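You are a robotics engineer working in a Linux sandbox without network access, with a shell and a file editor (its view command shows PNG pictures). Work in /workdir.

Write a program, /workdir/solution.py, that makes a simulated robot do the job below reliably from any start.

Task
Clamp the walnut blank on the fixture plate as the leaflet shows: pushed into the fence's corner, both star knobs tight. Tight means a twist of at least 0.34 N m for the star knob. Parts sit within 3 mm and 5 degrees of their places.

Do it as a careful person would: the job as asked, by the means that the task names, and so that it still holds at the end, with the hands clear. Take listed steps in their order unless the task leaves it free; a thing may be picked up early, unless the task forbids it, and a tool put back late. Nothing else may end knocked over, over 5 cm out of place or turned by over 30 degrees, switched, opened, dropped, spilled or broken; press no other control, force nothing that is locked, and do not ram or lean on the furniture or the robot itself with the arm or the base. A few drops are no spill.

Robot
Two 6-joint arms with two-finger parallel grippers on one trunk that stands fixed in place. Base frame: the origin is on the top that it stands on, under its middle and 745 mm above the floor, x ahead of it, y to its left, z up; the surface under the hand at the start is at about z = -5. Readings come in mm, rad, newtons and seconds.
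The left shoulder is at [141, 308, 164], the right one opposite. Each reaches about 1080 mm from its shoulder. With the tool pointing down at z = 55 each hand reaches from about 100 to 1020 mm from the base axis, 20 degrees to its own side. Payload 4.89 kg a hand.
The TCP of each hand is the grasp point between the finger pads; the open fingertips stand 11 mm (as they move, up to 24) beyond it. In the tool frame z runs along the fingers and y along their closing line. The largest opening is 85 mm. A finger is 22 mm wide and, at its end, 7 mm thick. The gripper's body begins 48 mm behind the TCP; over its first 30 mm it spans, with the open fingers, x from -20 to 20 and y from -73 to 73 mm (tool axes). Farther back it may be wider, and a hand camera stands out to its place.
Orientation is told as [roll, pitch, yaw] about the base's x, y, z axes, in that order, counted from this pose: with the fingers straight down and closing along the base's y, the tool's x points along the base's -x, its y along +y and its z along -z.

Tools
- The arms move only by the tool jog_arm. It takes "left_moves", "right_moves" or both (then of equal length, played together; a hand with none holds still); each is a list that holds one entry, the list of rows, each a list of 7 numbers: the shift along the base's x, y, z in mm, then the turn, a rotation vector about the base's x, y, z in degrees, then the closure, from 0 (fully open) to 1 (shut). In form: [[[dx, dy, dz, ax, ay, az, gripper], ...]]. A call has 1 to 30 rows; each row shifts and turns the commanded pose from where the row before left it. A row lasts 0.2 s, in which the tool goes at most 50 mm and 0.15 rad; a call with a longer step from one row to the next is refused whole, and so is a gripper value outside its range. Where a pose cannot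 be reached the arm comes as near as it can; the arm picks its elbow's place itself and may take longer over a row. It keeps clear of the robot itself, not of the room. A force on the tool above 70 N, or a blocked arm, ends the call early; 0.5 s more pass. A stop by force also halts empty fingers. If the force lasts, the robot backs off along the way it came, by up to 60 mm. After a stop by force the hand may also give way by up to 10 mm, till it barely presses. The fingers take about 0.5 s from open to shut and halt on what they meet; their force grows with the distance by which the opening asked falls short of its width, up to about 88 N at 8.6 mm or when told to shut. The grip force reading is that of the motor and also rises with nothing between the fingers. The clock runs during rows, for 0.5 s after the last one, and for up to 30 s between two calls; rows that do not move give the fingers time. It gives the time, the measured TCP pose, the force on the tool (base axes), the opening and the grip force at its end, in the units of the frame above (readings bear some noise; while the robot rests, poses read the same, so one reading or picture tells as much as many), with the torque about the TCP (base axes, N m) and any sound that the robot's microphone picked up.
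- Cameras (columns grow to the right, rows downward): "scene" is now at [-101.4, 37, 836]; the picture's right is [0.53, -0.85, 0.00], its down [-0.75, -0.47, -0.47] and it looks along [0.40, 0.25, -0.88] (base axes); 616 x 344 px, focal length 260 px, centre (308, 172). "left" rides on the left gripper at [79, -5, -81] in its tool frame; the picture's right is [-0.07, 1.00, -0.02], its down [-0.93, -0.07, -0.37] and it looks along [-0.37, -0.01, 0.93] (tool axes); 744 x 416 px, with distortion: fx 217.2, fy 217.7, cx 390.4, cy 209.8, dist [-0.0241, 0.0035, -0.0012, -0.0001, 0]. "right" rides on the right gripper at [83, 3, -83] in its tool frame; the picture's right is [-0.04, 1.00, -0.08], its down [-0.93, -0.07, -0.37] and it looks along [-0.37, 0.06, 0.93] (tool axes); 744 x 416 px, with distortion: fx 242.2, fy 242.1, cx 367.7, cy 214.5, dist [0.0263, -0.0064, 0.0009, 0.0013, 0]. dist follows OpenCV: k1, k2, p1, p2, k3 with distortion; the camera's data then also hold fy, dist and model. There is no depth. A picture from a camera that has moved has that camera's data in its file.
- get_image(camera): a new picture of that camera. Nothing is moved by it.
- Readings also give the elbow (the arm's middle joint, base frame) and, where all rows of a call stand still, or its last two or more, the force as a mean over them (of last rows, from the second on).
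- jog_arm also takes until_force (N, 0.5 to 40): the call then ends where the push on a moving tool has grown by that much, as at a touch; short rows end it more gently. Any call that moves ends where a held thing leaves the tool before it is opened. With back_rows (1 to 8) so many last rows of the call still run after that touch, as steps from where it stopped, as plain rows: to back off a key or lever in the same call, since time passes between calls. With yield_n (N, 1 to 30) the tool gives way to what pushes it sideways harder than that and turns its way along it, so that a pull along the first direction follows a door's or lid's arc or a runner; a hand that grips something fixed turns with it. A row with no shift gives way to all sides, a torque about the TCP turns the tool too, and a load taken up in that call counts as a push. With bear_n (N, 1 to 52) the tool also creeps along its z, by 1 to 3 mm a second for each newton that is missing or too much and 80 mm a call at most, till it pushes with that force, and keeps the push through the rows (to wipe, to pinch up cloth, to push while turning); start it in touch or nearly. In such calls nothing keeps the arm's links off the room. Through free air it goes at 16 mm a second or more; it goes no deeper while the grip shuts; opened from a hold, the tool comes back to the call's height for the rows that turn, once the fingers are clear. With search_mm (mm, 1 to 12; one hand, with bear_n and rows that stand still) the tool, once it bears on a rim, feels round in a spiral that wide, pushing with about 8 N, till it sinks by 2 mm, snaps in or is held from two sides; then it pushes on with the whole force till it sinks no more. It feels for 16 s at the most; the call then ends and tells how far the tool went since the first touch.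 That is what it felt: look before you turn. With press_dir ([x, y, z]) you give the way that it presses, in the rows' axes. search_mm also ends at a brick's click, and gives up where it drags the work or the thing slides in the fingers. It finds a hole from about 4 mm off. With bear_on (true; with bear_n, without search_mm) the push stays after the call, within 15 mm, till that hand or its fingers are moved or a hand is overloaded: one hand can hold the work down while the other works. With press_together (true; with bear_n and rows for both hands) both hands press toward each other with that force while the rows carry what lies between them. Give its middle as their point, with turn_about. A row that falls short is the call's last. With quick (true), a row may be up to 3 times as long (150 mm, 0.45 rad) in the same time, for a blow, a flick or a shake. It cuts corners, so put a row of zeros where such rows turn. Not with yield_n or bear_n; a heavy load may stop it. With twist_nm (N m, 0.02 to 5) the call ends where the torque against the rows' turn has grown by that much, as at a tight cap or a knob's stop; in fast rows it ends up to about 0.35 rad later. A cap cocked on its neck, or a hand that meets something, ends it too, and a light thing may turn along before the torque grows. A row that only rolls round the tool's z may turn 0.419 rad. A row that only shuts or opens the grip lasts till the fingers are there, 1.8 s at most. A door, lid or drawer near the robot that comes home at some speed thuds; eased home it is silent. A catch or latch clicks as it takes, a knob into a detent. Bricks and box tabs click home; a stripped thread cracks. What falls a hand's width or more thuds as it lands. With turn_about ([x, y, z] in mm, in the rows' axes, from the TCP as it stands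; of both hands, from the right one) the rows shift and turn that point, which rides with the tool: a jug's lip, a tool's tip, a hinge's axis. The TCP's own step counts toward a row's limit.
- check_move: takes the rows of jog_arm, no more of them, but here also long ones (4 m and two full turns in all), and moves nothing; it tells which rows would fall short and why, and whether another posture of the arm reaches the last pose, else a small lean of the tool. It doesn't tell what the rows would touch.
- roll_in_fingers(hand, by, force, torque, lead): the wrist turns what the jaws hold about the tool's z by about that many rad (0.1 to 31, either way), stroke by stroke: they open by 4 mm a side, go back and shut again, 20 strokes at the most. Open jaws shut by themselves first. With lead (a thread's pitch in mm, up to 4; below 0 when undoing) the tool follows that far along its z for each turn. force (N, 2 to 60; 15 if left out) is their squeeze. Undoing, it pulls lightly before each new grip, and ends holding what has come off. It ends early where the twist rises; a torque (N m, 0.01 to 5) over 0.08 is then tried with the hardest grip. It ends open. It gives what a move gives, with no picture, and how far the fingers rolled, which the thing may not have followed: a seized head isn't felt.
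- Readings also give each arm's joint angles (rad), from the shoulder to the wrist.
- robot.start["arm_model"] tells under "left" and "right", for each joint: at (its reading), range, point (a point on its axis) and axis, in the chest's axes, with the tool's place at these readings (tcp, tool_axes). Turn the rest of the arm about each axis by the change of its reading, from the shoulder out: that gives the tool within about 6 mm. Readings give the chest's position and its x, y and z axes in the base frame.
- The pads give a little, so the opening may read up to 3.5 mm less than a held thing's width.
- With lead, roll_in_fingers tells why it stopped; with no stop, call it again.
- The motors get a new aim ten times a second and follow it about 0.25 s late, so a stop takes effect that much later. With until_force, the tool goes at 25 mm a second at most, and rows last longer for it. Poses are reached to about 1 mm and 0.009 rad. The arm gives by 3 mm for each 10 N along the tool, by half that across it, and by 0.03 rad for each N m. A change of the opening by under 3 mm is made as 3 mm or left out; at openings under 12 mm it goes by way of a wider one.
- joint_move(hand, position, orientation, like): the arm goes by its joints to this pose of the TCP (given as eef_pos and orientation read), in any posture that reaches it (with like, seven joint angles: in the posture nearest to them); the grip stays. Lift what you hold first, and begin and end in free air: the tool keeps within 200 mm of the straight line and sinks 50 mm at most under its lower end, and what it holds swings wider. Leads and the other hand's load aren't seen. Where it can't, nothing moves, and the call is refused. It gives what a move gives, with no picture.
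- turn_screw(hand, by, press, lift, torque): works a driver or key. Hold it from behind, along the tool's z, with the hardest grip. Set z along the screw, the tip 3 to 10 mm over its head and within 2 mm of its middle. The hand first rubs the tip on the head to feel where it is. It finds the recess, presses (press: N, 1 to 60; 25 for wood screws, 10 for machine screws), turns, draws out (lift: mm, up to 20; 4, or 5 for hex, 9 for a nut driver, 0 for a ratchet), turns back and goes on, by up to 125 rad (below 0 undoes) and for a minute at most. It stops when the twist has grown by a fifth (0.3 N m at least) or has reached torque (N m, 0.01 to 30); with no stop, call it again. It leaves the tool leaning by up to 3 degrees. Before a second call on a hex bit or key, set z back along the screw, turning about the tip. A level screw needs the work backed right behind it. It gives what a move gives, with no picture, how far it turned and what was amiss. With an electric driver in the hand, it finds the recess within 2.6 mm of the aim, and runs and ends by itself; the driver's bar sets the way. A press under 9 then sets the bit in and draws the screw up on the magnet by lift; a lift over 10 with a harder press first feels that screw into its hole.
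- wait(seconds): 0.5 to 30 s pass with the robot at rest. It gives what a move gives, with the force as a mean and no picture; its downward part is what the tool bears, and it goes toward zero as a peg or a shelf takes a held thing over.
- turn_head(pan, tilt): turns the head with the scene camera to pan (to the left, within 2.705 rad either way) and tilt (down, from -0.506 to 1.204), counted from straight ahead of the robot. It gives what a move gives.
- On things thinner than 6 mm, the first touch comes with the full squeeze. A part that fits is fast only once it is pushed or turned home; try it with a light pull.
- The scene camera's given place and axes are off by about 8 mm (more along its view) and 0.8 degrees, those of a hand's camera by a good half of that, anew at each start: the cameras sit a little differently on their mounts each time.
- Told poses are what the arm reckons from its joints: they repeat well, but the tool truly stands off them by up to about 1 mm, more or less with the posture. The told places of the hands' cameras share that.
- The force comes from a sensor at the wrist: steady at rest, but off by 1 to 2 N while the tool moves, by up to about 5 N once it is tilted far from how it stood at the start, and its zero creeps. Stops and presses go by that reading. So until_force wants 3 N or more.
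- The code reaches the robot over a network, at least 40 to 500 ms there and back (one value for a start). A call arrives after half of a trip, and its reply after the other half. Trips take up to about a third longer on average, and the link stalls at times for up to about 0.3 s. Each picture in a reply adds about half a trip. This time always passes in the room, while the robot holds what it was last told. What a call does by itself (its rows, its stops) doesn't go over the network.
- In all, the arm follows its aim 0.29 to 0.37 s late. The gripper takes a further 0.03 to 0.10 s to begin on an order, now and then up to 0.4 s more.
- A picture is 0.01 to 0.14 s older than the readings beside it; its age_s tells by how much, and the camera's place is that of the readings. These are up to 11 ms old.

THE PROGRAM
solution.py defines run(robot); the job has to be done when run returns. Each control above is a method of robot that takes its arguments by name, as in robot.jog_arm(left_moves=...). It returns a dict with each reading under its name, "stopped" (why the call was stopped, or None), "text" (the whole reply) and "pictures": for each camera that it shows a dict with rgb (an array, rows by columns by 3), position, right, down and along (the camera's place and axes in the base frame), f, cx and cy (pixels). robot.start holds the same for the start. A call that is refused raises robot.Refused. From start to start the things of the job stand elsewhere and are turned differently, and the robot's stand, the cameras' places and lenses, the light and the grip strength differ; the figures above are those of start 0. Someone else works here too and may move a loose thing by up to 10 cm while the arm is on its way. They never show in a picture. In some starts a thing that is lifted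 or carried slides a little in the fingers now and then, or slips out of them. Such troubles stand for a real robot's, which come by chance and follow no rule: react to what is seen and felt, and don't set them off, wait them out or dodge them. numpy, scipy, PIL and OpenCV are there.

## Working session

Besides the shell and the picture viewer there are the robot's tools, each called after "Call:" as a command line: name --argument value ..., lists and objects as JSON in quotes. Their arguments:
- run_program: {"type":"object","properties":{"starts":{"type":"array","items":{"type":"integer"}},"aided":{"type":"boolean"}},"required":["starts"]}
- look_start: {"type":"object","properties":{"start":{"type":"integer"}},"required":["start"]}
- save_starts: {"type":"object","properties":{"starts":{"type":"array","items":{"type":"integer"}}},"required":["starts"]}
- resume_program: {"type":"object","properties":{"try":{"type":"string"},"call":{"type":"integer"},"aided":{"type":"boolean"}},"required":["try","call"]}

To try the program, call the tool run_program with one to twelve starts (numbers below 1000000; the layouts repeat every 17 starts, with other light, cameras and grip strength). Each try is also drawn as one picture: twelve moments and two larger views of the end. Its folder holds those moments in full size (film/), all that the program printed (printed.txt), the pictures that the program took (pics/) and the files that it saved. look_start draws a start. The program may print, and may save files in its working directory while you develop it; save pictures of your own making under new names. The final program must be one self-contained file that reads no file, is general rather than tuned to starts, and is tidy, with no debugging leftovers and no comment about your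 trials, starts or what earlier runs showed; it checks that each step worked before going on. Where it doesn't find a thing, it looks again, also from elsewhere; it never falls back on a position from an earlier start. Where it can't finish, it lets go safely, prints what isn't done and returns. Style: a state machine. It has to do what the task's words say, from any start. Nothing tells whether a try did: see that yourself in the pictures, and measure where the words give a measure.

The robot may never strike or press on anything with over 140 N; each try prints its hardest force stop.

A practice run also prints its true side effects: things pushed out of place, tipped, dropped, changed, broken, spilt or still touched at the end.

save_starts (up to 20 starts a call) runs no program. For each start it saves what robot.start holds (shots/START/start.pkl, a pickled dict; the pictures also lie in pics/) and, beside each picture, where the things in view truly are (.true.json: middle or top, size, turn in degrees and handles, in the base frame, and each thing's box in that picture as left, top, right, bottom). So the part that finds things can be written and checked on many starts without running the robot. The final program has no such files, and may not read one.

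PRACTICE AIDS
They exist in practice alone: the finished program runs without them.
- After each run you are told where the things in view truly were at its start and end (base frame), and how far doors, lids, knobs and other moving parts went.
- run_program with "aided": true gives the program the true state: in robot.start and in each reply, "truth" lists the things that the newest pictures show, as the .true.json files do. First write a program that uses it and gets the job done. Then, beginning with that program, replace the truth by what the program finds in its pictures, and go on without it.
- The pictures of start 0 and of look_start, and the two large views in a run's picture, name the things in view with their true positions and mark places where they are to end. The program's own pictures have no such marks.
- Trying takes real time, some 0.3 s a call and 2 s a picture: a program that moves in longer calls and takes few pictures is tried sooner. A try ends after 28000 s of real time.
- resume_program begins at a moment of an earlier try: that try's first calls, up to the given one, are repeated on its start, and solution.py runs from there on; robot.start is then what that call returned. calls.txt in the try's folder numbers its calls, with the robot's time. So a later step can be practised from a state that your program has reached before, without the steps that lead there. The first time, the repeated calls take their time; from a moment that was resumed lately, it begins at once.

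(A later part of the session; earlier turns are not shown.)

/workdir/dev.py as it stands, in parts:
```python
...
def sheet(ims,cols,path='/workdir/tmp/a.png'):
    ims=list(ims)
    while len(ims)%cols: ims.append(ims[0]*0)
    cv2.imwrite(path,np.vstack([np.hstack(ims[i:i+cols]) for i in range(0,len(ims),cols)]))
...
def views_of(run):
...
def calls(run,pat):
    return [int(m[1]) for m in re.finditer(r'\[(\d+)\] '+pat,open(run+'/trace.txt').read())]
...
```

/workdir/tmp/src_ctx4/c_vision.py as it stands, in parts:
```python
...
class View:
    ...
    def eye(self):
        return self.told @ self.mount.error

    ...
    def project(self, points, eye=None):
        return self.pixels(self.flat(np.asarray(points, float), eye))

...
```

Call:
run_program --starts '[23,27,18,20,24,21,22,25,28,29]'

```text
start 23: the program ran to its end; ended at 1070 s after 598 calls; force stops 0; side effects: none; picture: runs/023_start23/film.png
truly, at the start (base frame, mm): corner fence middle [528.0, 612.0, 4.0], turned -108.0 degrees; walnut blank middle [360.0, 597.0, 7.0], turned -32.0 degrees; locating pin middle [209.0, 378.0, 18.0], turned -149.0 degrees; heel post middle [448.0, 233.0, 19.0], turned -68.0 degrees; clamp arm middle [69.0, 236.0, 3.0], turned -97.0 degrees; thick washer middle [515.0, 391.0, 9.0], turned 153.0 degrees; locating pin middle [325.0, 78.0, 18.0], turned -65.0 degrees; heel post middle [171.0, 420.0, 19.0], turned 116.0 degrees; clamp arm middle [408.0, 139.0, 3.0], turned 16.0 degrees; thick washer middle [497.0, 302.0, 9.0], turned 167.0 degrees; star knob middle [181.0, 281.0, 10.0], turned -17.0 degrees; star knob middle [517.0, 126.0, 10.0], turned 164.0 degrees; gear toy leaflet middle [476.0, -494.0, 132.0], turned -103.0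 degrees; short spacer middle [363.0, -222.0, 2.0], turned 162.0 degrees; short spacer middle [404.0, -141.0, 2.0], turned 179.0 degrees; short spacer middle [321.0, -258.0, 2.0], turned 167.0 degrees
truly, at the end (base frame, mm): corner fence middle [395.0, 385.0, 23.0], turned -103.0 degrees; walnut blank middle [373.0, 373.0, 26.0], turned 77.0 degrees; locating pin middle [398.0, 308.0, 23.0], turned 152.0 degrees; heel post middle [313.0, 443.0, 26.0], turned -60.0 degrees; clamp arm middle [315.0, 328.0, 39.0], turned -102.0 degrees; thick washer middle [350.0, 435.0, 46.0], turned 59.0 degrees; locating pin middle [432.0, 455.0, 23.0], turned 2.0 degrees; heel post middle [287.0, 334.0, 26.0], turned 108.0 degrees; clamp arm middle [341.0, 437.0, 39.0], turned -103.0 degrees; thick washer middle [325.0, 325.0, 46.0], turned 79.0 degrees; star knob middle [350.0, 436.0, 60.0], turned 81.0 degrees; star knob middle [323.0, 325.0, 60.0], turned 167.0 degrees; yellow gear middle [165.0, -85.0, 15.0], turned 176.0 degrees; green gear middle [141.0, -193.0, 14.0], turned -155.0 degrees; tall spacer middle [276.0, -188.0, 8.0], turned 155.0 degrees; tall spacer middle [296.0, -146.0, 8.0], turned 167.0 degrees
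The right star knob is tight at 0.65 N m.
TIGHTEN: the pads slip on the left star knob
The left star knob is tight at 0.83 N m.

start 27: the program ran to its end; ended at 1170 s after 604 calls; force stops 0; side effects: none; picture: runs/023_start27/film.png
truly, at the start (base frame, mm): corner fence middle [357.0, 318.0, 3.0], turned -105.0 degrees; walnut blank middle [194.0, 283.0, 6.0], turned -139.0 degrees; heel post middle [186.0, -124.0, 18.0], turned -81.0 degrees; clamp arm middle [343.0, -118.0, 2.0], turned -100.0 degrees; thick washer middle [467.0, 89.0, 7.0], turned -178.0 degrees; locating pin middle [124.0, -211.0, 17.0], turned -14.0 degrees; heel post middle [362.0, -226.0, 18.0], turned -63.0 degrees; clamp arm middle [440.0, -159.0, 2.0], turned 166.0 degrees; thick washer middle [470.0, 9.0, 7.0], turned -178.0 degrees; star knob middle [344.0, -288.0, 9.0], turned 133.0 degrees; red gear middle [460.0, -400.0, 12.0], turned 174.0 degrees; fixture leaflet middle [635.0, 49.0, 134.0], turned -90.0 degrees; short spacer middle [461.0, -467.0, 1.0], turned 169.0 degrees; short spacer middle [461.0, -523.0, 1.0], turned -162.0 degrees; yellow gear middle [346.0, -415.0, 13.0], turned -122.0 degrees
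truly, at the end (base frame, mm): corner fence middle [350.0, 64.0, 22.0], turned -88.0 degrees; walnut blank middle [331.0, 47.0, 25.0], turned -88.0 degrees; locating pin middle [373.0, -11.0, 22.0], turned -103.0 degrees; heel post middle [258.0, -14.0, 25.0], turned -78.0 degrees; clamp arm middle [287.0, -13.0, 38.0], turned -88.0 degrees; locating pin middle [368.0, 142.0, 22.0], turned 17.0 degrees; heel post middle [254.0, 100.0, 25.0], turned -42.0 degrees; clamp arm middle [283.0, 101.0, 38.0], turned -88.0 degrees; star knob middle [291.0, 101.0, 59.0], turned 161.0 degrees; star knob middle [295.0, -13.0, 59.0], turned 138.0 degrees; yellow gear middle [346.0, -415.0, 13.0], turned -122.0 degrees
INSERT: the left arm was held up: stopped in row 1 (left hand): the held thing left the tool; the commanded pose is now the measured one
RECOVER: the left locating pin slipped out
TIGHTEN: the pads slip on the right star knob
The right star knob is tight at 0.70 N m.
The left star knob is tight at 0.62 N m.

start 18: the program ran to its end; ended at 1542 s after 820 calls; force stops 0; side effects: none; picture: runs/023_start18/film.png
truly, at the start (base frame, mm): corner fence middle [262.0, 744.0, 5.0], turned -69.0 degrees; walnut blank middle [477.0, 751.0, 8.0], turned 76.0 degrees; locating pin middle [515.0, 592.0, 20.0], turned 9.0 degrees; heel post middle [503.0, 245.0, 21.0], turned -106.0 degrees; clamp arm middle [501.0, 351.0, 4.0], turned 170.0 degrees; thick washer middle [543.0, 501.0, 10.0], turned 174.0 degrees; locating pin middle [412.0, 297.0, 20.0], turned -10.0 degrees; clamp arm middle [456.0, 193.0, 4.0], turned -66.0 degrees; thick washer middle [534.0, 422.0, 10.0], turned 174.0 degrees; star knob middle [372.0, 98.0,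 12.0], turned -124.0 degrees; star knob middle [511.0, 84.0, 12.0], turned 60.0 degrees; red gear middle [445.0, 29.0, 15.0], turned 174.0 degrees; tall spacer middle [429.0, -53.0, 9.0], turned -152.0 degrees; short spacer middle [490.0, -56.0, 4.0], turned 150.0 degrees; short spacer middle [449.0, -99.0, 4.0], turned 132.0 degrees; tall spacer middle [382.0, -98.0, 9.0], turned 174.0 degrees
truly, at the end (base frame, mm): corner fence middle [424.0, 493.0, 25.0], turned -96.0 degrees; walnut blank middle [403.0, 478.0, 28.0], turned 84.0 degrees; locating pin middle [437.0, 414.0, 25.0], turned 9.0 degrees; heel post middle [333.0, 543.0, 28.0], turned -79.0 degrees; clamp arm middle [350.0, 424.0, 41.0], turned -96.0 degrees; thick washer middle [372.0, 539.0, 48.0], turned 82.0 degrees; locating pin middle [454.0, 569.0, 25.0], turned -121.0 degrees; heel post middle [321.0, 427.0, 28.0], turned 104.0 degrees; clamp arm middle [363.0, 540.0, 41.0], turned -96.0 degrees; thick washer middle [359.0, 423.0, 48.0], turned 82.0 degrees; star knob middle [373.0, 538.0, 63.0], turned -30.0 degrees; star knob middle [358.0, 422.0, 63.0], turned -174.0 degrees; fixture leaflet middle [676.0, 401.0, 130.0], turned -98.0 degrees; green gear middle [267.0, -94.0, 14.0], turned -120.0 degrees; white gear middle [281.0, -227.0, 9.0], turned -129.0 degrees; tall spacer middle [333.0, -149.0, 9.0], turned 151.0 degrees
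CARRY: the left arm was held up: stopped in row 8 (left hand): the held thing left the tool; the commanded pose is now the measured one
RECOVER: the left locating pin slipped out
PICK: the left locating pin isn't between the fingers
PICK: the left arm was held up: stopped in row 7 (left hand): the held thing left the tool; the commanded pose is now the measured one
RECOVER: the right locating pin slipped out
PICK: the left arm was held up: stopped in row 9 (left hand): the held thing left the tool; the commanded pose is now the measured one
RECOVER: the left clamp arm slipped out
DRAG: the right clamp arm had to be drawn clear
DRAG: the right clamp arm had to be drawn clear
INSERT: the right star knob doesn't go home
TIGHTEN: the pads slip on the right star knob
The right star knob is tight at 0.60 N m.
TIGHTEN: the pads slip on the left star knob
The left star knob is tight at 0.88 N m.

start 20: the program ran to its end; ended at 1312 s after 640 calls; force stops 0; side effects: none; picture: runs/023_start20/film.png
truly, at the start (base frame, mm): corner fence middle [376.0, 775.0, 4.0], turned -61.0 degrees; walnut blank middle [180.0, 829.0, 7.0], turned 66.0 degrees; locating pin middle [195.0, 518.0, 18.0], turned 87.0 degrees; heel post middle [358.0, 214.0, 19.0], turned 148.0 degrees; clamp arm middle [437.0, 354.0, 3.0], turned -121.0 degrees; thick washer middle [510.0, 546.0, 8.0], turned 177.0 degrees; locating pin middle [156.0, 363.0, 18.0], turned -59.0 degrees; heel post middle [370.0, 311.0, 19.0], turned 83.0 degrees; clamp arm middle [401.0, 216.0, 3.0], turned 17.0 degrees; thick washer middle [505.0, 466.0, 8.0], turned 177.0 degrees; star knob middle [206.0, 192.0, 10.0], turned -13.0 degrees; star knob middle [460.0, 163.0, 10.0], turned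 -5.0 degrees; red gear middle [426.0, 81.0, 15.0], turned 134.0 degrees; short spacer middle [479.0, -3.0, 2.0], turned 129.0 degrees; tall spacer middle [415.0, -17.0, 8.0], turned -161.0 degrees; tall spacer middle [388.0, 23.0, 8.0], turned -168.0 degrees
truly, at the end (base frame, mm): corner fence middle [391.0, 532.0, 23.0], turned -93.0 degrees; walnut blank middle [371.0, 516.0, 25.0], turned 87.0 degrees; locating pin middle [415.0, 607.0, 23.0], turned 132.0 degrees; heel post middle [293.0, 463.0, 25.0], turned 167.0 degrees; clamp arm middle [321.0, 462.0, 38.0], turned -94.0 degrees; locating pin middle [406.0, 456.0, 23.0], turned -137.0 degrees; heel post middle [300.0, 576.0, 25.0], turned 115.0 degrees; clamp arm middle [328.0, 574.0, 38.0], turned -93.0 degrees; thick washer middle [338.0, 574.0, 45.0], turned 90.0 degrees; star knob middle [330.0, 461.0, 59.0], turned 154.0 degrees; star knob middle [337.0, 574.0, 59.0], turned 140.0 degrees; fixture leaflet middle [648.0, 454.0, 141.0], turned -92.0 degrees; white gear middle [251.0, -175.0, 7.0], turned -141.0 degrees; green gear middle [265.0, -22.0, 15.0], turned -114.0 degrees; tall spacer middle [364.0, -127.0, 8.0], turned -165.0 degrees; gear board middle [392.0, -338.0, 32.0], turned -96.0 degrees
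PICK: the left clamp arm isn't between the fingers
TIGHTEN: the pads slip on the right star knob
TIGHTEN: the pads slip on the right star knob
The right star knob is tight at 0.71 N m.
The left star knob is tight at 0.65 N m.

start 24: the program ran to its end; ended at 2196 s after 1123 calls; force stops 0; side effects: none; picture: runs/023_start24/film.png
truly, at the start (base frame, mm): corner fence middle [337.0, 352.0, -3.0], turned -68.0 degrees; walnut blank middle [137.0, 262.0, 0.0], turned -116.0 degrees; heel post middle [274.0, -84.0, 12.0], turned 74.0 degrees; clamp arm middle [413.0, -104.0, -4.0], turned 85.0 degrees; thick washer middle [456.0, 130.0, 2.0], turned -170.0 degrees; locating pin middle [331.0, -268.0, 11.0], turned -144.0 degrees; heel post middle [133.0, -251.0, 12.0], turned -14.0 degrees; clamp arm middle [583.0, -143.0, -4.0], turned 81.0 degrees; thick washer middle [470.0, 52.0, 2.0], turned -170.0 degrees; star knob middle [243.0, -375.0, 3.0], turned 94.0 degrees; star knob middle [497.0, -160.0, 3.0], turned -34.0 degrees; fixture leaflet middle [608.0, 141.0, 130.0], turned -82.0 degrees; red gear middle [501.0, -351.0, 8.0], turned 140.0 degrees; short spacer middle [513.0, -433.0, -5.0], turned -116.0 degrees; tall spacer middle [444.0, -449.0, 1.0], turned -146.0 degrees; short spacer middle [558.0, -454.0, -5.0], turned -147.0 degrees
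truly, at the end (base frame, mm): corner fence middle [342.0, 88.0, 16.0], turned -80.0 degrees; walnut blank middle [327.0, 68.0, 19.0], turned -80.0 degrees; locating pin middle [376.0, 18.0, 16.0], turned 115.0 degrees; heel post middle [245.0, 109.0, 19.0], turned 13.0 degrees; clamp arm middle [293.0, 3.0, 32.0], turned -79.0 degrees; thick washer middle [282.0, 116.0, 39.0], turned 100.0 degrees; locating pin middle [349.0, 167.0, 16.0], turned -95.0 degrees; heel post middle [265.0, -3.0, 19.0], turned 41.0 degrees; clamp arm middle [273.0, 114.0, 32.0], turned 101.0 degrees; thick washer middle [302.0, 5.0, 39.0], turned 103.0 degrees; star knob middle [301.0, 3.0, 53.0], turned -125.0 degrees; star knob middle [283.0, 117.0, 53.0], turned 62.0 degrees; fixture leaflet middle [608.0, 141.0, 130.0], turned -82.0 degrees
PICK: the left clamp arm isn't between the fingers
PICK: the right arm was held up: stopped in row 8 (right hand): the held thing left the tool; the commanded pose is now the measured one
RECOVER: the left clamp arm slipped out
DRAG: the left clamp arm had to be drawn clear
DRAG: the left clamp arm had to be drawn clear
DRAG: the left clamp arm had to be drawn clear
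DRAG: the left clamp arm had to be drawn clear
DRAG: the left clamp arm had to be drawn clear
DRAG: the left clamp arm had to be drawn clear
DRAG: the left clamp arm had to be drawn clear
DRAG: the left clamp arm had to be drawn clear
DRAG: the right clamp arm had to be drawn clear
DRAG: the right clamp arm had to be drawn clear
DRAG: the right clamp arm had to be drawn clear
DRAG: the right clamp arm had to be drawn clear
DRAG: the right clamp arm had to be drawn clear
DRAG: the right clamp arm had to be drawn clear
DRAG: the right clamp arm had to be drawn clear
DRAG: the right clamp arm had to be drawn clear
DRAG: the right clamp arm had to be drawn clear
TIGHTEN: the pads slip on the right star knob
The right star knob is tight at 0.73 N m.
The left star knob is tight at 0.63 N m.

start 21: the program ran to its end; ended at 1152 s after 588 calls; force stops 0; side effects: none; picture: runs/023_start21/film.png
truly, at the start (base frame, mm): corner fence middle [445.0, 438.0, -3.0], turned -88.0 degrees; walnut blank middle [359.0, 605.0, 0.0], turned -91.0 degrees; heel post middle [490.0, 70.0, 12.0], turned 136.0 degrees; clamp arm middle [423.0, 10.0, -4.0], turned -167.0 degrees; thick washer middle [471.0, 269.0, 2.0], turned 176.0 degrees; heel post middle [203.0, 95.0, 12.0], turned 125.0 degrees; clamp arm middle [472.0, -54.0, -4.0], turned -28.0 degrees; thick washer middle [466.0, 189.0, 2.0], turned 176.0 degrees; star knob middle [137.0, 184.0, 3.0], turned 141.0 degrees; star knob middle [330.0, 60.0, 3.0], turned 1.0 degrees; fixture leaflet middle [639.0, 263.0, 130.0], turned -95.0 degrees; red gear middle [312.0, -170.0, 8.0], turned -141.0 degrees; short spacer middle [398.0, -250.0, -4.0], turned 119.0 degrees
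truly, at the end (base frame, mm): corner fence middle [351.0, 256.0, 16.0], turned -94.0 degrees; walnut blank middle [331.0, 241.0, 19.0], turned 86.0 degrees; locating pin middle [366.0, 181.0, 16.0], turned 71.0 degrees; heel post middle [254.0, 189.0, 19.0], turned 127.0 degrees; clamp arm middle [291.0, 299.0, 32.0], turned -93.0 degrees; thick washer middle [300.0, 298.0, 38.0], turned -97.0 degrees; locating pin middle [377.0, 330.0, 16.0], turned 161.0 degrees; heel post middle [262.0, 300.0, 19.0], turned 172.0 degrees; clamp arm middle [282.0, 187.0, 32.0], turned -93.0 degrees; thick washer middle [291.0, 186.0, 38.0], turned -92.0 degrees; star knob middle [290.0, 185.0, 52.0], turned -130.0 degrees; star knob middle [298.0, 298.0, 52.0], turned 143.0 degrees; yellow gear middle [198.0, -267.0, 7.0], turned -170.0 degrees; red gear middle [312.0, -170.0, 8.0], turned -141.0 degrees; tall spacer middle [336.0, -284.0, 2.0], turned 176.0 degrees; fixture leaflet middle [639.0, 263.0, 130.0], turned -95.0 degrees
START_THREAD: the thread of the right star knob doesn't catch
The right star knob is tight at 0.64 N m.
The left star knob is tight at 0.62 N m.

start 22: the program ran to its end; ended at 1103 s after 580 calls; force stops 0; side effects: none; picture: runs/023_start22/film.png
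truly, at the start (base frame, mm): corner fence middle [210.0, 815.0, -4.0], turned -128.0 degrees; walnut blank middle [447.0, 789.0, -1.0], turned -61.0 degrees; locating pin middle [491.0, 471.0, 10.0], turned -4.0 degrees; heel post middle [587.0, 154.0, 11.0], turned -144.0 degrees; clamp arm middle [233.0, 431.0, -5.0], turned -160.0 degrees; thick washer middle [538.0, 509.0, 1.0], turned 173.0 degrees; locating pin middle [538.0, 161.0, 10.0], turned 131.0 degrees; heel post middle [214.0, 511.0, 11.0], turned 159.0 degrees; clamp arm middle [477.0, 231.0, -5.0], turned -121.0 degrees; thick washer middle [528.0, 429.0, 1.0], turned 173.0 degrees; star knob middle [482.0, 333.0, 2.0], turned 7.0 degrees; star knob middle [270.0, 114.0, 2.0], turned -138.0 degrees; tall spacer middle [402.0, 8.0, 0.0], turned 165.0 degrees; red gear middle [377.0, 81.0, 5.0], turned 155.0 degrees; yellow gear middle [328.0, -21.0, 5.0], turned 174.0 degrees; short spacer middle [441.0, -21.0, -6.0], turned 165.0 degrees
truly, at the end (base frame, mm): corner fence middle [419.0, 502.0, 15.0], turned -97.0 degrees; walnut blank middle [397.0, 487.0, 18.0], turned -97.0 degrees; locating pin middle [430.0, 424.0, 15.0], turned 1.0 degrees; heel post middle [330.0, 553.0, 18.0], turned -104.0 degrees; clamp arm middle [344.0, 435.0, 31.0], turned -97.0 degrees; thick washer middle [353.0, 434.0, 38.0], turned 82.0 degrees; locating pin middle [449.0, 577.0, 15.0], turned -172.0 degrees; heel post middle [315.0, 438.0, 18.0], turned 150.0 degrees; clamp arm middle [359.0, 549.0, 31.0], turned -96.0 degrees; thick washer middle [368.0, 548.0, 38.0], turned 86.0 degrees; star knob middle [355.0, 434.0, 53.0], turned 12.0 degrees; star knob middle [369.0, 547.0, 53.0], turned -44.0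 degrees; fixture leaflet middle [704.0, 480.0, 124.0], turned -98.0 degrees; white gear middle [213.0, -195.0, 0.0], turned -179.0 degrees; green gear middle [218.0, -97.0, 7.0], turned -34.0 degrees; tall spacer middle [343.0, -133.0, 0.0], turned 147.0 degrees
PICK: the right star knob isn't between the fingers
The right star knob is tight at 0.62 N m.
The left star knob is tight at 0.72 N m.

start 25: the program ran to its end; ended at 1320 s after 661 calls; force stops 0; side effects: none; picture: runs/023_start25/film.png
truly, at the start (base frame, mm): corner fence middle [424.0, 353.0, -1.0], turned -87.0 degrees; walnut blank middle [142.0, 239.0, 2.0], turned 36.0 degrees; locating pin middle [406.0, -351.0, 13.0], turned -58.0 degrees; clamp arm middle [364.0, -304.0, -2.0], turned 138.0 degrees; thick washer middle [502.0, 75.0, 4.0], turned 175.0 degrees; locating pin middle [542.0, -243.0, 13.0], turned -2.0 degrees; clamp arm middle [86.0, -177.0, -2.0], turned 149.0 degrees; thick washer middle [495.0, -4.0, 4.0], turned 175.0 degrees; star knob middle [207.0, -119.0, 5.0], turned 26.0 degrees; star knob middle [362.0, -210.0, 5.0], turned -38.0 degrees; fixture leaflet middle [643.0, 32.0, 135.0], turned -95.0 degrees; red gear middle [366.0, -389.0, 8.0], turned 135.0 degrees; short spacer middle [462.0, -532.0, -3.0], turned 174.0 degrees; short spacer middle [411.0, -515.0, -3.0], turned -149.0 degrees
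truly, at the end (base frame, mm): corner fence middle [382.0, 65.0, 18.0], turned -95.0 degrees; walnut blank middle [362.0, 49.0, 21.0], turned 85.0 degrees; locating pin middle [410.0, 140.0, 18.0], turned -4.0 degrees; heel post middle [292.0, 112.0, 21.0], turned 52.0 degrees; clamp arm middle [310.0, -5.0, 34.0], turned -94.0 degrees; thick washer middle [320.0, -6.0, 41.0], turned 155.0 degrees; locating pin middle [396.0, -13.0, 18.0], turned -50.0 degrees; heel post middle [281.0, -3.0, 21.0], turned -56.0 degrees; clamp arm middle [321.0, 109.0, 34.0], turned -95.0 degrees; thick washer middle [330.0, 108.0, 41.0], turned -163.0 degrees; star knob middle [331.0, 108.0, 56.0], turned -10.0 degrees; star knob middle [319.0, -7.0, 56.0], turned -142.0 degrees; fixture leaflet middle [643.0, 32.0, 135.0], turned -95.0 degrees; red gear middle [366.0, -389.0, 8.0], turned 135.0 degrees
PICK: the left arm was held up: stopped in row 9 (left hand): the held thing left the tool; the commanded pose is now the measured one
RECOVER: the left washer slipped out
TIGHTEN: the pads slip on the right star knob
The right star knob is tight at 0.70 N m.
The left star knob is tight at 0.64 N m.

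start 28: the program ran to its end; ended at 1081 s after 600 calls; force stops 0; side effects: none; picture: runs/023_start28/film.png
truly, at the start (base frame, mm): corner fence middle [361.0, 297.0, 3.0], turned -73.0 degrees; walnut blank middle [270.0, 439.0, 5.0], turned -177.0 degrees; locating pin middle [600.0, -175.0, 17.0], turned 21.0 degrees; heel post middle [230.0, -50.0, 17.0], turned 63.0 degrees; clamp arm middle [449.0, -139.0, 2.0], turned -119.0 degrees; thick washer middle [499.0, 129.0, 7.0], turned 177.0 degrees; heel post middle [339.0, -299.0, 17.0], turned 148.0 degrees; clamp arm middle [324.0, -225.0, 2.0], turned 139.0 degrees; thick washer middle [495.0, 49.0, 7.0], turned 177.0 degrees; star knob middle [189.0, -230.0, 9.0], turned 101.0 degrees; star knob middle [203.0, 16.0, 9.0], turned 28.0 degrees; fixture leaflet middle [656.0, 104.0, 141.0], turned -94.0 degrees; red gear middle [458.0, -375.0, 12.0], turned 177.0 degrees; short spacer middle [479.0, -431.0, 1.0], turned 140.0 degrees; tall spacer middle [333.0, -423.0, 6.0], turned -170.0 degrees; short spacer middle [468.0, -492.0, 1.0], turned -165.0 degrees
truly, at the end (base frame, mm): corner fence middle [379.0, 112.0, 21.0], turned -93.0 degrees; walnut blank middle [360.0, 97.0, 24.0], turned 87.0 degrees; locating pin middle [396.0, 38.0, 21.0], turned -48.0 degrees; heel post middle [289.0, 154.0, 24.0], turned 108.0 degrees; clamp arm middle [317.0, 153.0, 37.0], turned -91.0 degrees; locating pin middle [403.0, 186.0, 21.0], turned -107.0 degrees; heel post middle [284.0, 42.0, 24.0], turned 167.0 degrees; clamp arm middle [313.0, 41.0, 37.0], turned -92.0 degrees; star knob middle [323.0, 41.0, 58.0], turned -6.0 degrees; star knob middle [326.0, 151.0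, 58.0], turned -111.0 degrees; yellow gear middle [263.0, -369.0, 13.0], turned -108.0 degrees; tall spacer middle [333.0, -423.0, 6.0], turned -170.0 degrees; red gear middle [458.0, -375.0, 12.0], turned 177.0 degrees; green gear middle [280.0, -496.0, 13.0], turned -69.0 degrees
The right star knob is tight at 0.63 N m.
TIGHTEN: the pads slip on the left star knob
The left star knob is tight at 0.82 N m.

start 29: the program ran to its end; ended at 1261 s after 617 calls; force stops 0; side effects: none; picture: runs/023_start29/film.png
truly, at the start (base frame, mm): corner fence middle [320.0, 755.0, 2.0], turned 13.0 degrees; walnut blank middle [508.0, 667.0, 4.0], turned 109.0 degrees; locating pin middle [408.0, 272.0, 16.0], turned -175.0 degrees; heel post middle [484.0, 112.0, 17.0], turned 100.0 degrees; clamp arm middle [429.0, 95.0, 1.0], turned 1.0 degrees; thick washer middle [532.0, 451.0, 6.0], turned 170.0 degrees; locating pin middle [379.0, 231.0, 16.0], turned 53.0 degrees; heel post middle [227.0, 574.0, 17.0], turned -85.0 degrees; clamp arm middle [322.0, 112.0, 1.0], turned 25.0 degrees; thick washer middle [519.0, 372.0, 6.0], turned 170.0 degrees; star knob middle [485.0, 299.0, 8.0], turned -102.0 degrees; star knob middle [226.0, 409.0, 8.0], turned -3.0 degrees; red gear middle [413.0, 3.0, 12.0], turned 137.0 degrees; short spacer middle [461.0, -97.0, 0.0], turned 147.0 degrees; tall spacer middle [333.0, -79.0, 7.0], turned -176.0 degrees; yellow gear middle [290.0, 20.0, 11.0], turned 173.0 degrees
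truly, at the end (base frame, mm): corner fence middle [412.0, 450.0, 20.0], turned -100.0 degrees; walnut blank middle [390.0, 436.0, 23.0], turned 80.0 degrees; locating pin middle [420.0, 372.0, 20.0], turned -145.0 degrees; heel post middle [326.0, 503.0, 23.0], turned 145.0 degrees; clamp arm middle [336.0, 387.0, 36.0], turned -99.0 degrees; locating pin middle [445.0, 521.0, 20.0], turned 94.0 degrees; heel post middle [307.0, 391.0, 23.0], turned -171.0 degrees; clamp arm middle [354.0, 499.0, 36.0], turned -99.0 degrees; thick washer middle [345.0, 385.0, 43.0], turned 86.0 degrees; star knob middle [363.0, 495.0, 58.0], turned -129.0 degrees; star knob middle [343.0, 384.0, 58.0], turned -151.0 degrees; green gear middle [216.0, -128.0, 13.0], turned -122.0 degrees; white gear middle [220.0, -268.0, 6.0], turned -174.0 degrees; tall spacer middle [312.0, -188.0, 7.0], turned 149.0 degrees; tall spacer middle [336.0, -138.0, 7.0], turned 170.0 degrees; tall spacer middle [333.0, -79.0, 7.0], turned -176.0 degrees
TIGHTEN: the pads slip on the right star knob
The right star knob is tight at 0.68 N m.
The left star knob is tight at 0.62 N m.
```

```bash
cd /workdir
python3 tmp/sum.py 023_start24 023_start18 023_start21 023_start27 | cut -c1-175
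```

```text
== runs/023_start18
   [90] survey 18 0.99 rack 0.58 block 0.90 blank 0.82 fence 0.87 knob 0.88 knob 0.84 arm 0.94 arm 0.90 post 0.84 post 0.76 pin 0.93 pin 0.63 washer 0.78 < left locating pin
   [104] SETBACK the left arm was held up: stopped in row 8 (left hand): the held thing left the tool; the commanded pose is now the measured one < left locating pin
   [104] SETBACK the left locating pin slipped out < left locating pin
   [126] examine pin [440.56 461.69 24.06] 3 [440.63 461.64 24.75] 0.76 91 < left locating pin
   [133] sight pin 0.05 [-1.35 -1.75 0. 0. -0. 0.85] < left locating pin
   [133] SETBACK the left locating pin isn't between the fingers < left locating pin
   [152] examine pin [381.44 393.5 24.08] 3 [381.95 393.38 24.69] 0.77 91 < left locating pin
   [188] SETBACK the left arm was held up: stopped in row 7 (left hand): the held thing left the tool; the commanded pose is now the measured one < right locating pin
   [188] SETBACK the right locating pin slipped out < right locating pin
   [207] examine pin [515.75 591.87 19.47] 3 [515.37 591.95 19.47] 0.87 0 < right locating pin
   [344] SETBACK the left arm was held up: stopped in row 9 (left hand): the held thing left the tool; the commanded pose is now the measured one < left clamp arm
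   [344] SETBACK the left clamp arm slipped out < left clamp arm
   [375] examine arm [491.6 352.4 3.88] 3 [492.08 352.48 3.77] 0.96 2 < left clamp arm
   [404] SETBACK the right clamp arm had to be drawn clear < right clamp arm
   [425] examine arm [489.71 348.11 3.88] 3 [489.72 348.08 3.61] 0.93 2 < right clamp arm
   [430] SETBACK the right clamp arm had to be drawn clear < right clamp arm
   [449] examine arm [484.64 340.48 3.88] 3 [484.85 340.84 3.88] 0.96 0 < right clamp arm
   [631] held 0.21 [-0.58 0.13 0. 0. 0. -0.05] < right star knob
   [631] slid 0.86 [-2.76 -0.41 -2.16 0. 1.7 -0.03] < right star knob
   [638] SEARCHED [ 1.41 -1.88 3.11 0.05 0.11 0.22] [0.1 0.2 1.7] < right star knob
   [638] SETBACK the right star knob doesn't go home < right star knob
   [743] TW n=14 0.43 0.44 0.37 0.38 0.4
   [743] SETBACK the pads slip on the right star knob < 
   [761] TW n=5 0.48 0.56 0.6 0.63 0.62
   [791] TW n=21 0.58 0.52 0.59 0.5 0.55
   [791] SETBACK the pads slip on the left star knob < 
   [809] TW n=5 0.77 0.81 0.88 0.91 0.91
   2 tight; 0 not done; [820] cpu 74
   TEXT 104 stopped in row 8 (left hand): the held thing left the tool; the commanded pose is now the measured one
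   TEXT 188 stopped in row 7 (left hand): the held thing left the tool; the commanded pose is now the measured one
   TEXT 344 stopped in row 9 (left hand): the held thing left the tool; the commanded pose is now the measured one
== runs/023_start21
   [207] slid 0.57 [-0.63 -0.17 0.69 0. 0.09 0.01] < left heel post
   [210] held 0.19 [ 0.1 0.04 0. 0. 0. -0. ] < left heel post
   [210] slid 0.49 [ 0.75 0.04 3.6 0. -3.71 -0. ] < left heel post
   [439] slid 0.89 [ 1.9 -0.19 -1.83 0. -0.56 -0.12] < right star knob
   [448] pull False 252 6.336165551408087 [ 0.3 0.3 -1.3] < right star knob
   [448] SETBACK the thread of the right star knob doesn't catch < right star knob
   [455] slid 0.89 [ 1.16 0.09 -0.21 0. 6.27 -0.37] < right star knob
   [545] TW n=17 0.52 0.53 0.64 0.71 0.65
   [573] TW n=19 0.56 0.6 0.62 0.71 0.69
   2 tight; 0 not done; [588] cpu 60
== runs/023_start24
   [251] sight arm 0.08 [-1.58 0.18 0. 0. 0. -0.69] < left clamp arm
   [251] SETBACK the left clamp arm isn't between the fingers < left clamp arm
   [272] examine arm [ 399.77 -153.53 -3.86] 3 [ 399.96 -153.33 -4.31] 0.89 2 < left clamp arm
   [283] SETBACK the right arm was held up: stopped in row 8 (right hand): the held thing left the tool; the commanded pose is now the measured one < left clamp arm
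   [283] SETBACK the left clamp arm slipped out < left clamp arm
   [306] examine arm [ 602.85 -166.15 -3.86] 3 [ 603.43 -165.92 -4.19] 0.93 1 < left clamp arm
   [311] SETBACK the left clamp arm had to be drawn clear < left clamp arm
   [338] examine arm [ 399.55 -141.42 -3.86] 3 [ 399.48 -141.49 -4.42] 0.96 1 < left clamp arm
   [345] SETBACK the left clamp arm had to be drawn clear < left clamp arm
   [369] SETBACK the left clamp arm had to be drawn clear < left clamp arm
   [560] SETBACK the right clamp arm had to be drawn clear < right clamp arm
   [581] examine arm [ 403.61 -126.85 -3.86] 3 [ 403.8 -127.32 -3.86] 0.94 6 < right clamp arm
   [586] SETBACK the right clamp arm had to be drawn clear < right clamp arm
   [610] examine arm [ 404.45 -126.34 -3.86] 3 [ 404.36 -126.66 -4.1 ] 0.87 6 < right clamp arm
   [619] SETBACK the right clamp arm had to be drawn clear < right clamp arm
   [640] examine arm [ 405.25 -125.43 -3.86] 3 [ 405.16 -125.99 -4.34] 0.89 0 < right clamp arm
   [972] held 0.18 [ 0.42 0.32 0. 0. 0. -0.02] < right star knob
   [972] slid 0.91 [ 3.56 0.08 -0.01 0. 0.08 0.1 ] < right star knob
   [1065] TW n=20 0.61 0.58 0.54 0.56 0.6
   [1065] SETBACK the pads slip on the right star knob < 
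   [1083] TW n=5 0.61 0.73 0.78 0.73 0.81
   [1112] TW n=18 0.54 0.55 0.63 0.73 0.75
   2 tight; 0 not done; [1123] cpu 197
   TEXT 283 stopped in row 8 (right hand): the held thing left the tool; the commanded pose is now the measured one
== runs/023_start27
   [57] NOTE travel left 18.0 False 2 < left locating pin
   [57] NOTE travel left 33.0 False 2 < left locating pin
   [57] NOTE travel left 50.0 False 2 < left locating pin
   [57] look_from the left arm has no free way < left locating pin
   [113] SETBACK the left arm was held up: stopped in row 1 (left hand): the held thing left the tool; the commanded pose is now the measured one < left locating pin
   [113] SETBACK the left locating pin slipped out < left locating pin
   [176] SEARCHED [-0.84 -0.59 0.36 -0.11 0.24 0.18] [-0.5 -1.1 2.2] < fence
   [203] slid 0.92 [-0.57 0.07 1.81 0. 3.8 0.09] < blank
   [546] TW n=19 0.53 0.5 0.51 0.54 0.48
   [546] SETBACK the pads slip on the right star knob < 
   [564] TW n=5 0.7 0.66 0.75 0.69 0.79
   [591] TW n=16 0.46 0.57 0.62 0.66 0.71
   2 tight; 0 not done; [604] cpu 50
   TEXT 113 stopped in row 1 (left hand): the held thing left the tool; the commanded pose is now the measured one
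```

```bash
cd /workdir && grep -E "look_for|examine|grasp|SETBACK" runs/023_start24/trace.txt | sed -n '/^\[2[4-9][0-9]\]/,/^\[8[0-9][0-9]\]/p' | sed 's/  */ /g' | cut -c1-140 | grep -v "drawn clear" | head -60
```

```text
[242] grasp right 1.4 0 [ 413.13 -104. -3.86] False 5.0
[251] SETBACK the left clamp arm isn't between the fingers
[258] look_for arm 1 [ 400. -154. -4.] 0.92
[272] examine arm [ 399.77 -153.53 -3.86] 3 [ 399.96 -153.33 -4.31] 0.89 2
[272] grasp right 9.8 16 [ 583.46 -142.6 -3.86] False 5.0
[283] SETBACK the right arm was held up: stopped in row 8 (right hand): the held thing left the tool; the commanded pose is now the measured
[283] SETBACK the left clamp arm slipped out
[290] look_for arm 1
[294] look_for arm 2 [ 603. -166. -4.] 0.80
[306] examine arm [ 602.85 -166.15 -3.86] 3 [ 603.43 -165.92 -4.19] 0.93 1
[324] look_for arm 1 [ 400. -141. -4.] 0.92
[338] examine arm [ 399.55 -141.42 -3.86] 3 [ 399.48 -141.49 -4.42] 0.96 1
[352] look_for arm 1 [ 604. -166. -4.] 0.83
[364] examine arm [ 604.11 -166.2 -3.86] 3 [ 604.17 -166.26 -4.14] 0.97 2
[378] look_for arm 1 [ 401. -135. -4.] 0.87
[392] examine arm [ 401.14 -135.05 -3.86] 3 [ 401.07 -134.63 -4.44] 0.83 3
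[404] look_for arm 1 [ 607. -167. -4.] 0.86
[417] examine arm [ 607.43 -166.95 -3.86] 3 [ 607.37 -167.11 -3.63] 0.95 5
[433] look_for arm 1 [ 402. -132. -4.] 0.91
[449] examine arm [ 402.07 -132.18 -3.86] 3 [ 401.81 -132.2 -4.44] 0.94 1
[461] look_for arm 1 [ 608. -166. -4.] 0.69
[473] examine arm [ 607.71 -166.48 -3.86] 3 [ 608.06 -166.73 -4.25] 0.90 1
[487] look_for arm 1 [ 403. -128. -4.] 0.78
[503] examine arm [ 403.22 -127.91 -3.86] 3 [ 403.33 -127.72 -4.6 ] 0.91 6
[515] look_for arm 1 [ 609. -167. -4.] 0.93
[529] examine arm [ 608.5 -167.4 -3.86] 3 [ 608.5 -167.41 -3.86] 0.97 0
[529] grasp right 4.7 0 [ 608.5 -167.41 -3.86] False 5.0
[567] look_for arm 1 [ 404. -127. -4.] 0.89
[581] examine arm [ 403.61 -126.85 -3.86] 3 [ 403.8 -127.32 -3.86] 0.94 6
[593] look_for arm 1 [ 404. -126. -4.] 0.67
[610] examine arm [ 404.45 -126.34 -3.86] 3 [ 404.36 -126.66 -4.1 ] 0.87 6
[626] look_for arm 1 [ 405. -125. -4.] 0.89
[640] examine arm [ 405.25 -125.43 -3.86] 3 [ 405.16 -125.99 -4.34] 0.89 0
[654] look_for arm 1 [ 406. -122. -4.] 0.92
[666] examine arm [ 405.83 -122.39 -3.86] 3 [ 405.71 -122.44 -4.46] 0.88 3
[678] look_for arm 1 [ 405. -109. -4.] 0.90
[690] examine arm [ 404.86 -109.34 -3.86] 3 [ 405.11 -109.24 -4.23] 0.89 4
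[702] look_for arm 1 [ 406. -109. -4.] 0.92
[718] examine arm [ 405.71 -109.2 -3.86] 3 [ 406.08 -108.72 -4.49] 0.96 1
[732] look_for arm 1 [ 406. -108. -4.] 0.89
[746] examine arm [ 406.22 -108.2 -3.86] 3 [ 406.28 -107.91 -4.4 ] 0.94 1
[758] look_for arm 1 [ 407. -107. -4.] 0.91
[772] examine arm [ 406.86 -107.12 -3.86] 3 [ 406.84 -107.06 -4.16] 0.96 1
[784] look_for arm 1 [ 407. -106. -4.] 0.79
[800] examine arm [ 407.19 -106.16 -3.86] 3 [ 407.28 -106.28 -3.86] 0.94 0
```

View /workdir/runs/023_start24/film.png

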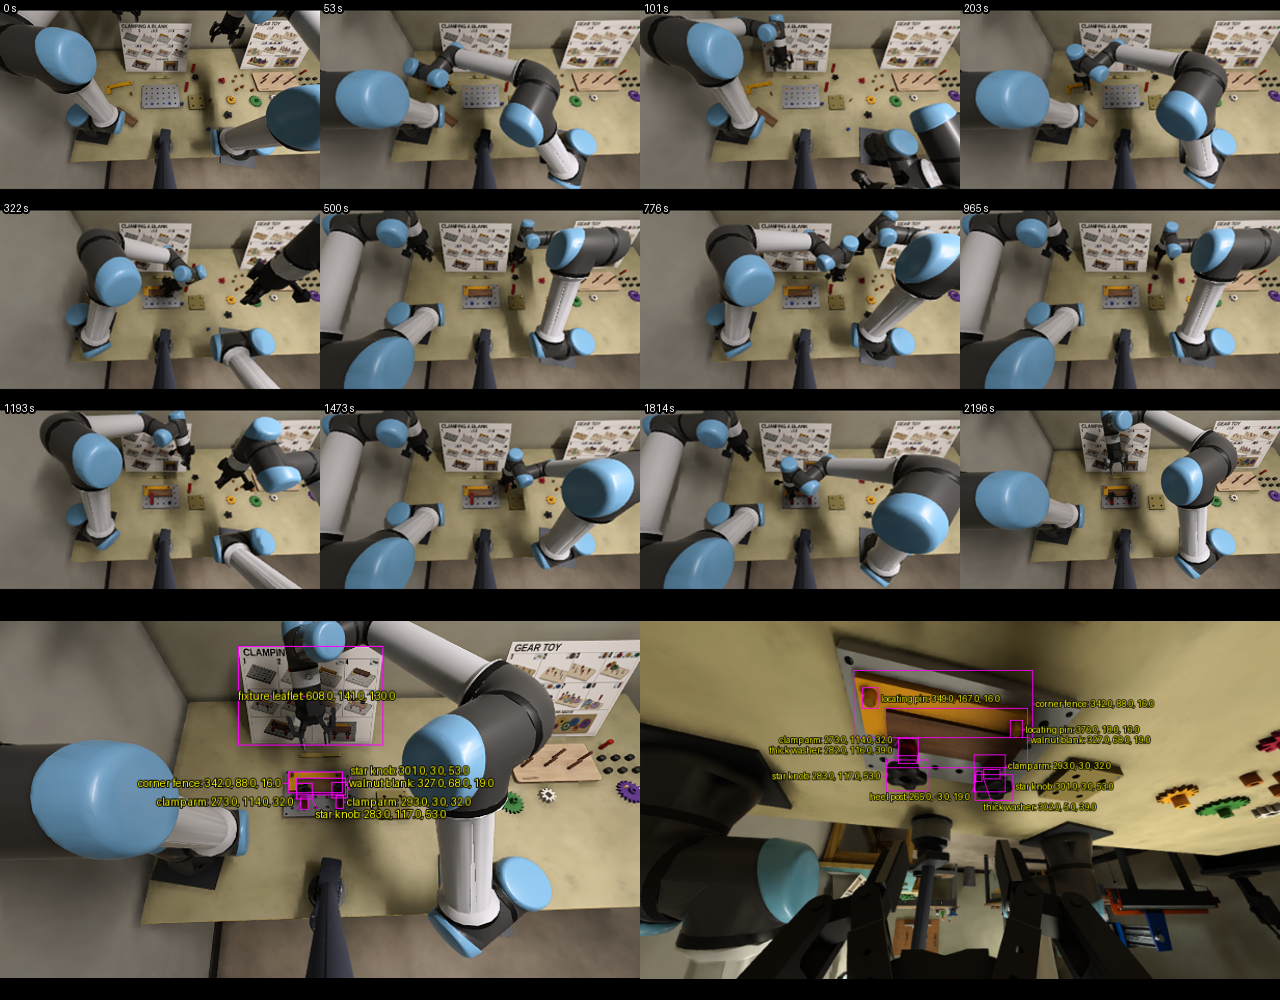

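```bash
cd /workdir && cat > tmp/crop.py <<'EOF'
"""crop.py RUN x y z halfwidth_mm calls...  -> tmp/a.png"""
import sys;A=sys.argv[1:]
from dev import *
V,P,sc,log=views_of('runs/'+A[0]);ims=[]
for spec in A[1:]:
    p,w,cs=spec.split(':');p=np.array(p.split(','),float);w=float(w);a,b=map(int,cs.split('-'))
    for i in sorted(V):
        if a<=i<=b:
            v=V[i];c=v.project(p);px=2*w*v.focal[0]/((p-v.eye[:3,3])@v.eye[:3,2]);k=330/px
            im=cv2.warpAffine(v.raw[:,:,::-1].copy(),np.array([[k,0,165-k*c[0]],[0,k,165-k*c[1]]]),(330,330),flags=cv2.INTER_CUBIC)
            im=(255*(im/255.)**.7).astype(np.uint8);cv2.putText(im,str(i),(3,15),0,.5,(0,255,0));ims.append(im)
sheet(ims,min(4,len(ims)))
EOF
./py tmp/crop.py 023_start24 400,-153,-4:70:262-272 583,-143,-4:50:279-281 603,-166,-4:60:295-306 608,-167,-4:50:534-537; grep -n "sight arm" runs/023_start24/trace.txt | cut -c1-60
```

```text
143:[248] sight arm 0.92 [-0.56 -0.03  0.    0.    0.    0.2
145:[251] sight arm 0.08 [-1.58  0.18  0.    0.    0.   -0.6
156:[276] sight arm 0.94 [-0.17 -0.43  0.    0.    0.    0.1
158:[279] sight arm 0.96 [-0.3  -0.03  0.    0.    0.   -0.0
245:[533] sight arm 0.93 [0.08 0.27 0.   0.   0.   0.2 ]
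247:[536] sight arm 0.9 [-0.26 -0.06  0.    0.    0.    0.04
349:[806] sight arm 0.93 [-0.04  0.07  0.    0.    0.    0.0
351:[809] sight arm 0.9 [-0.31 -0.18  0.    0.    0.   -0.08
```

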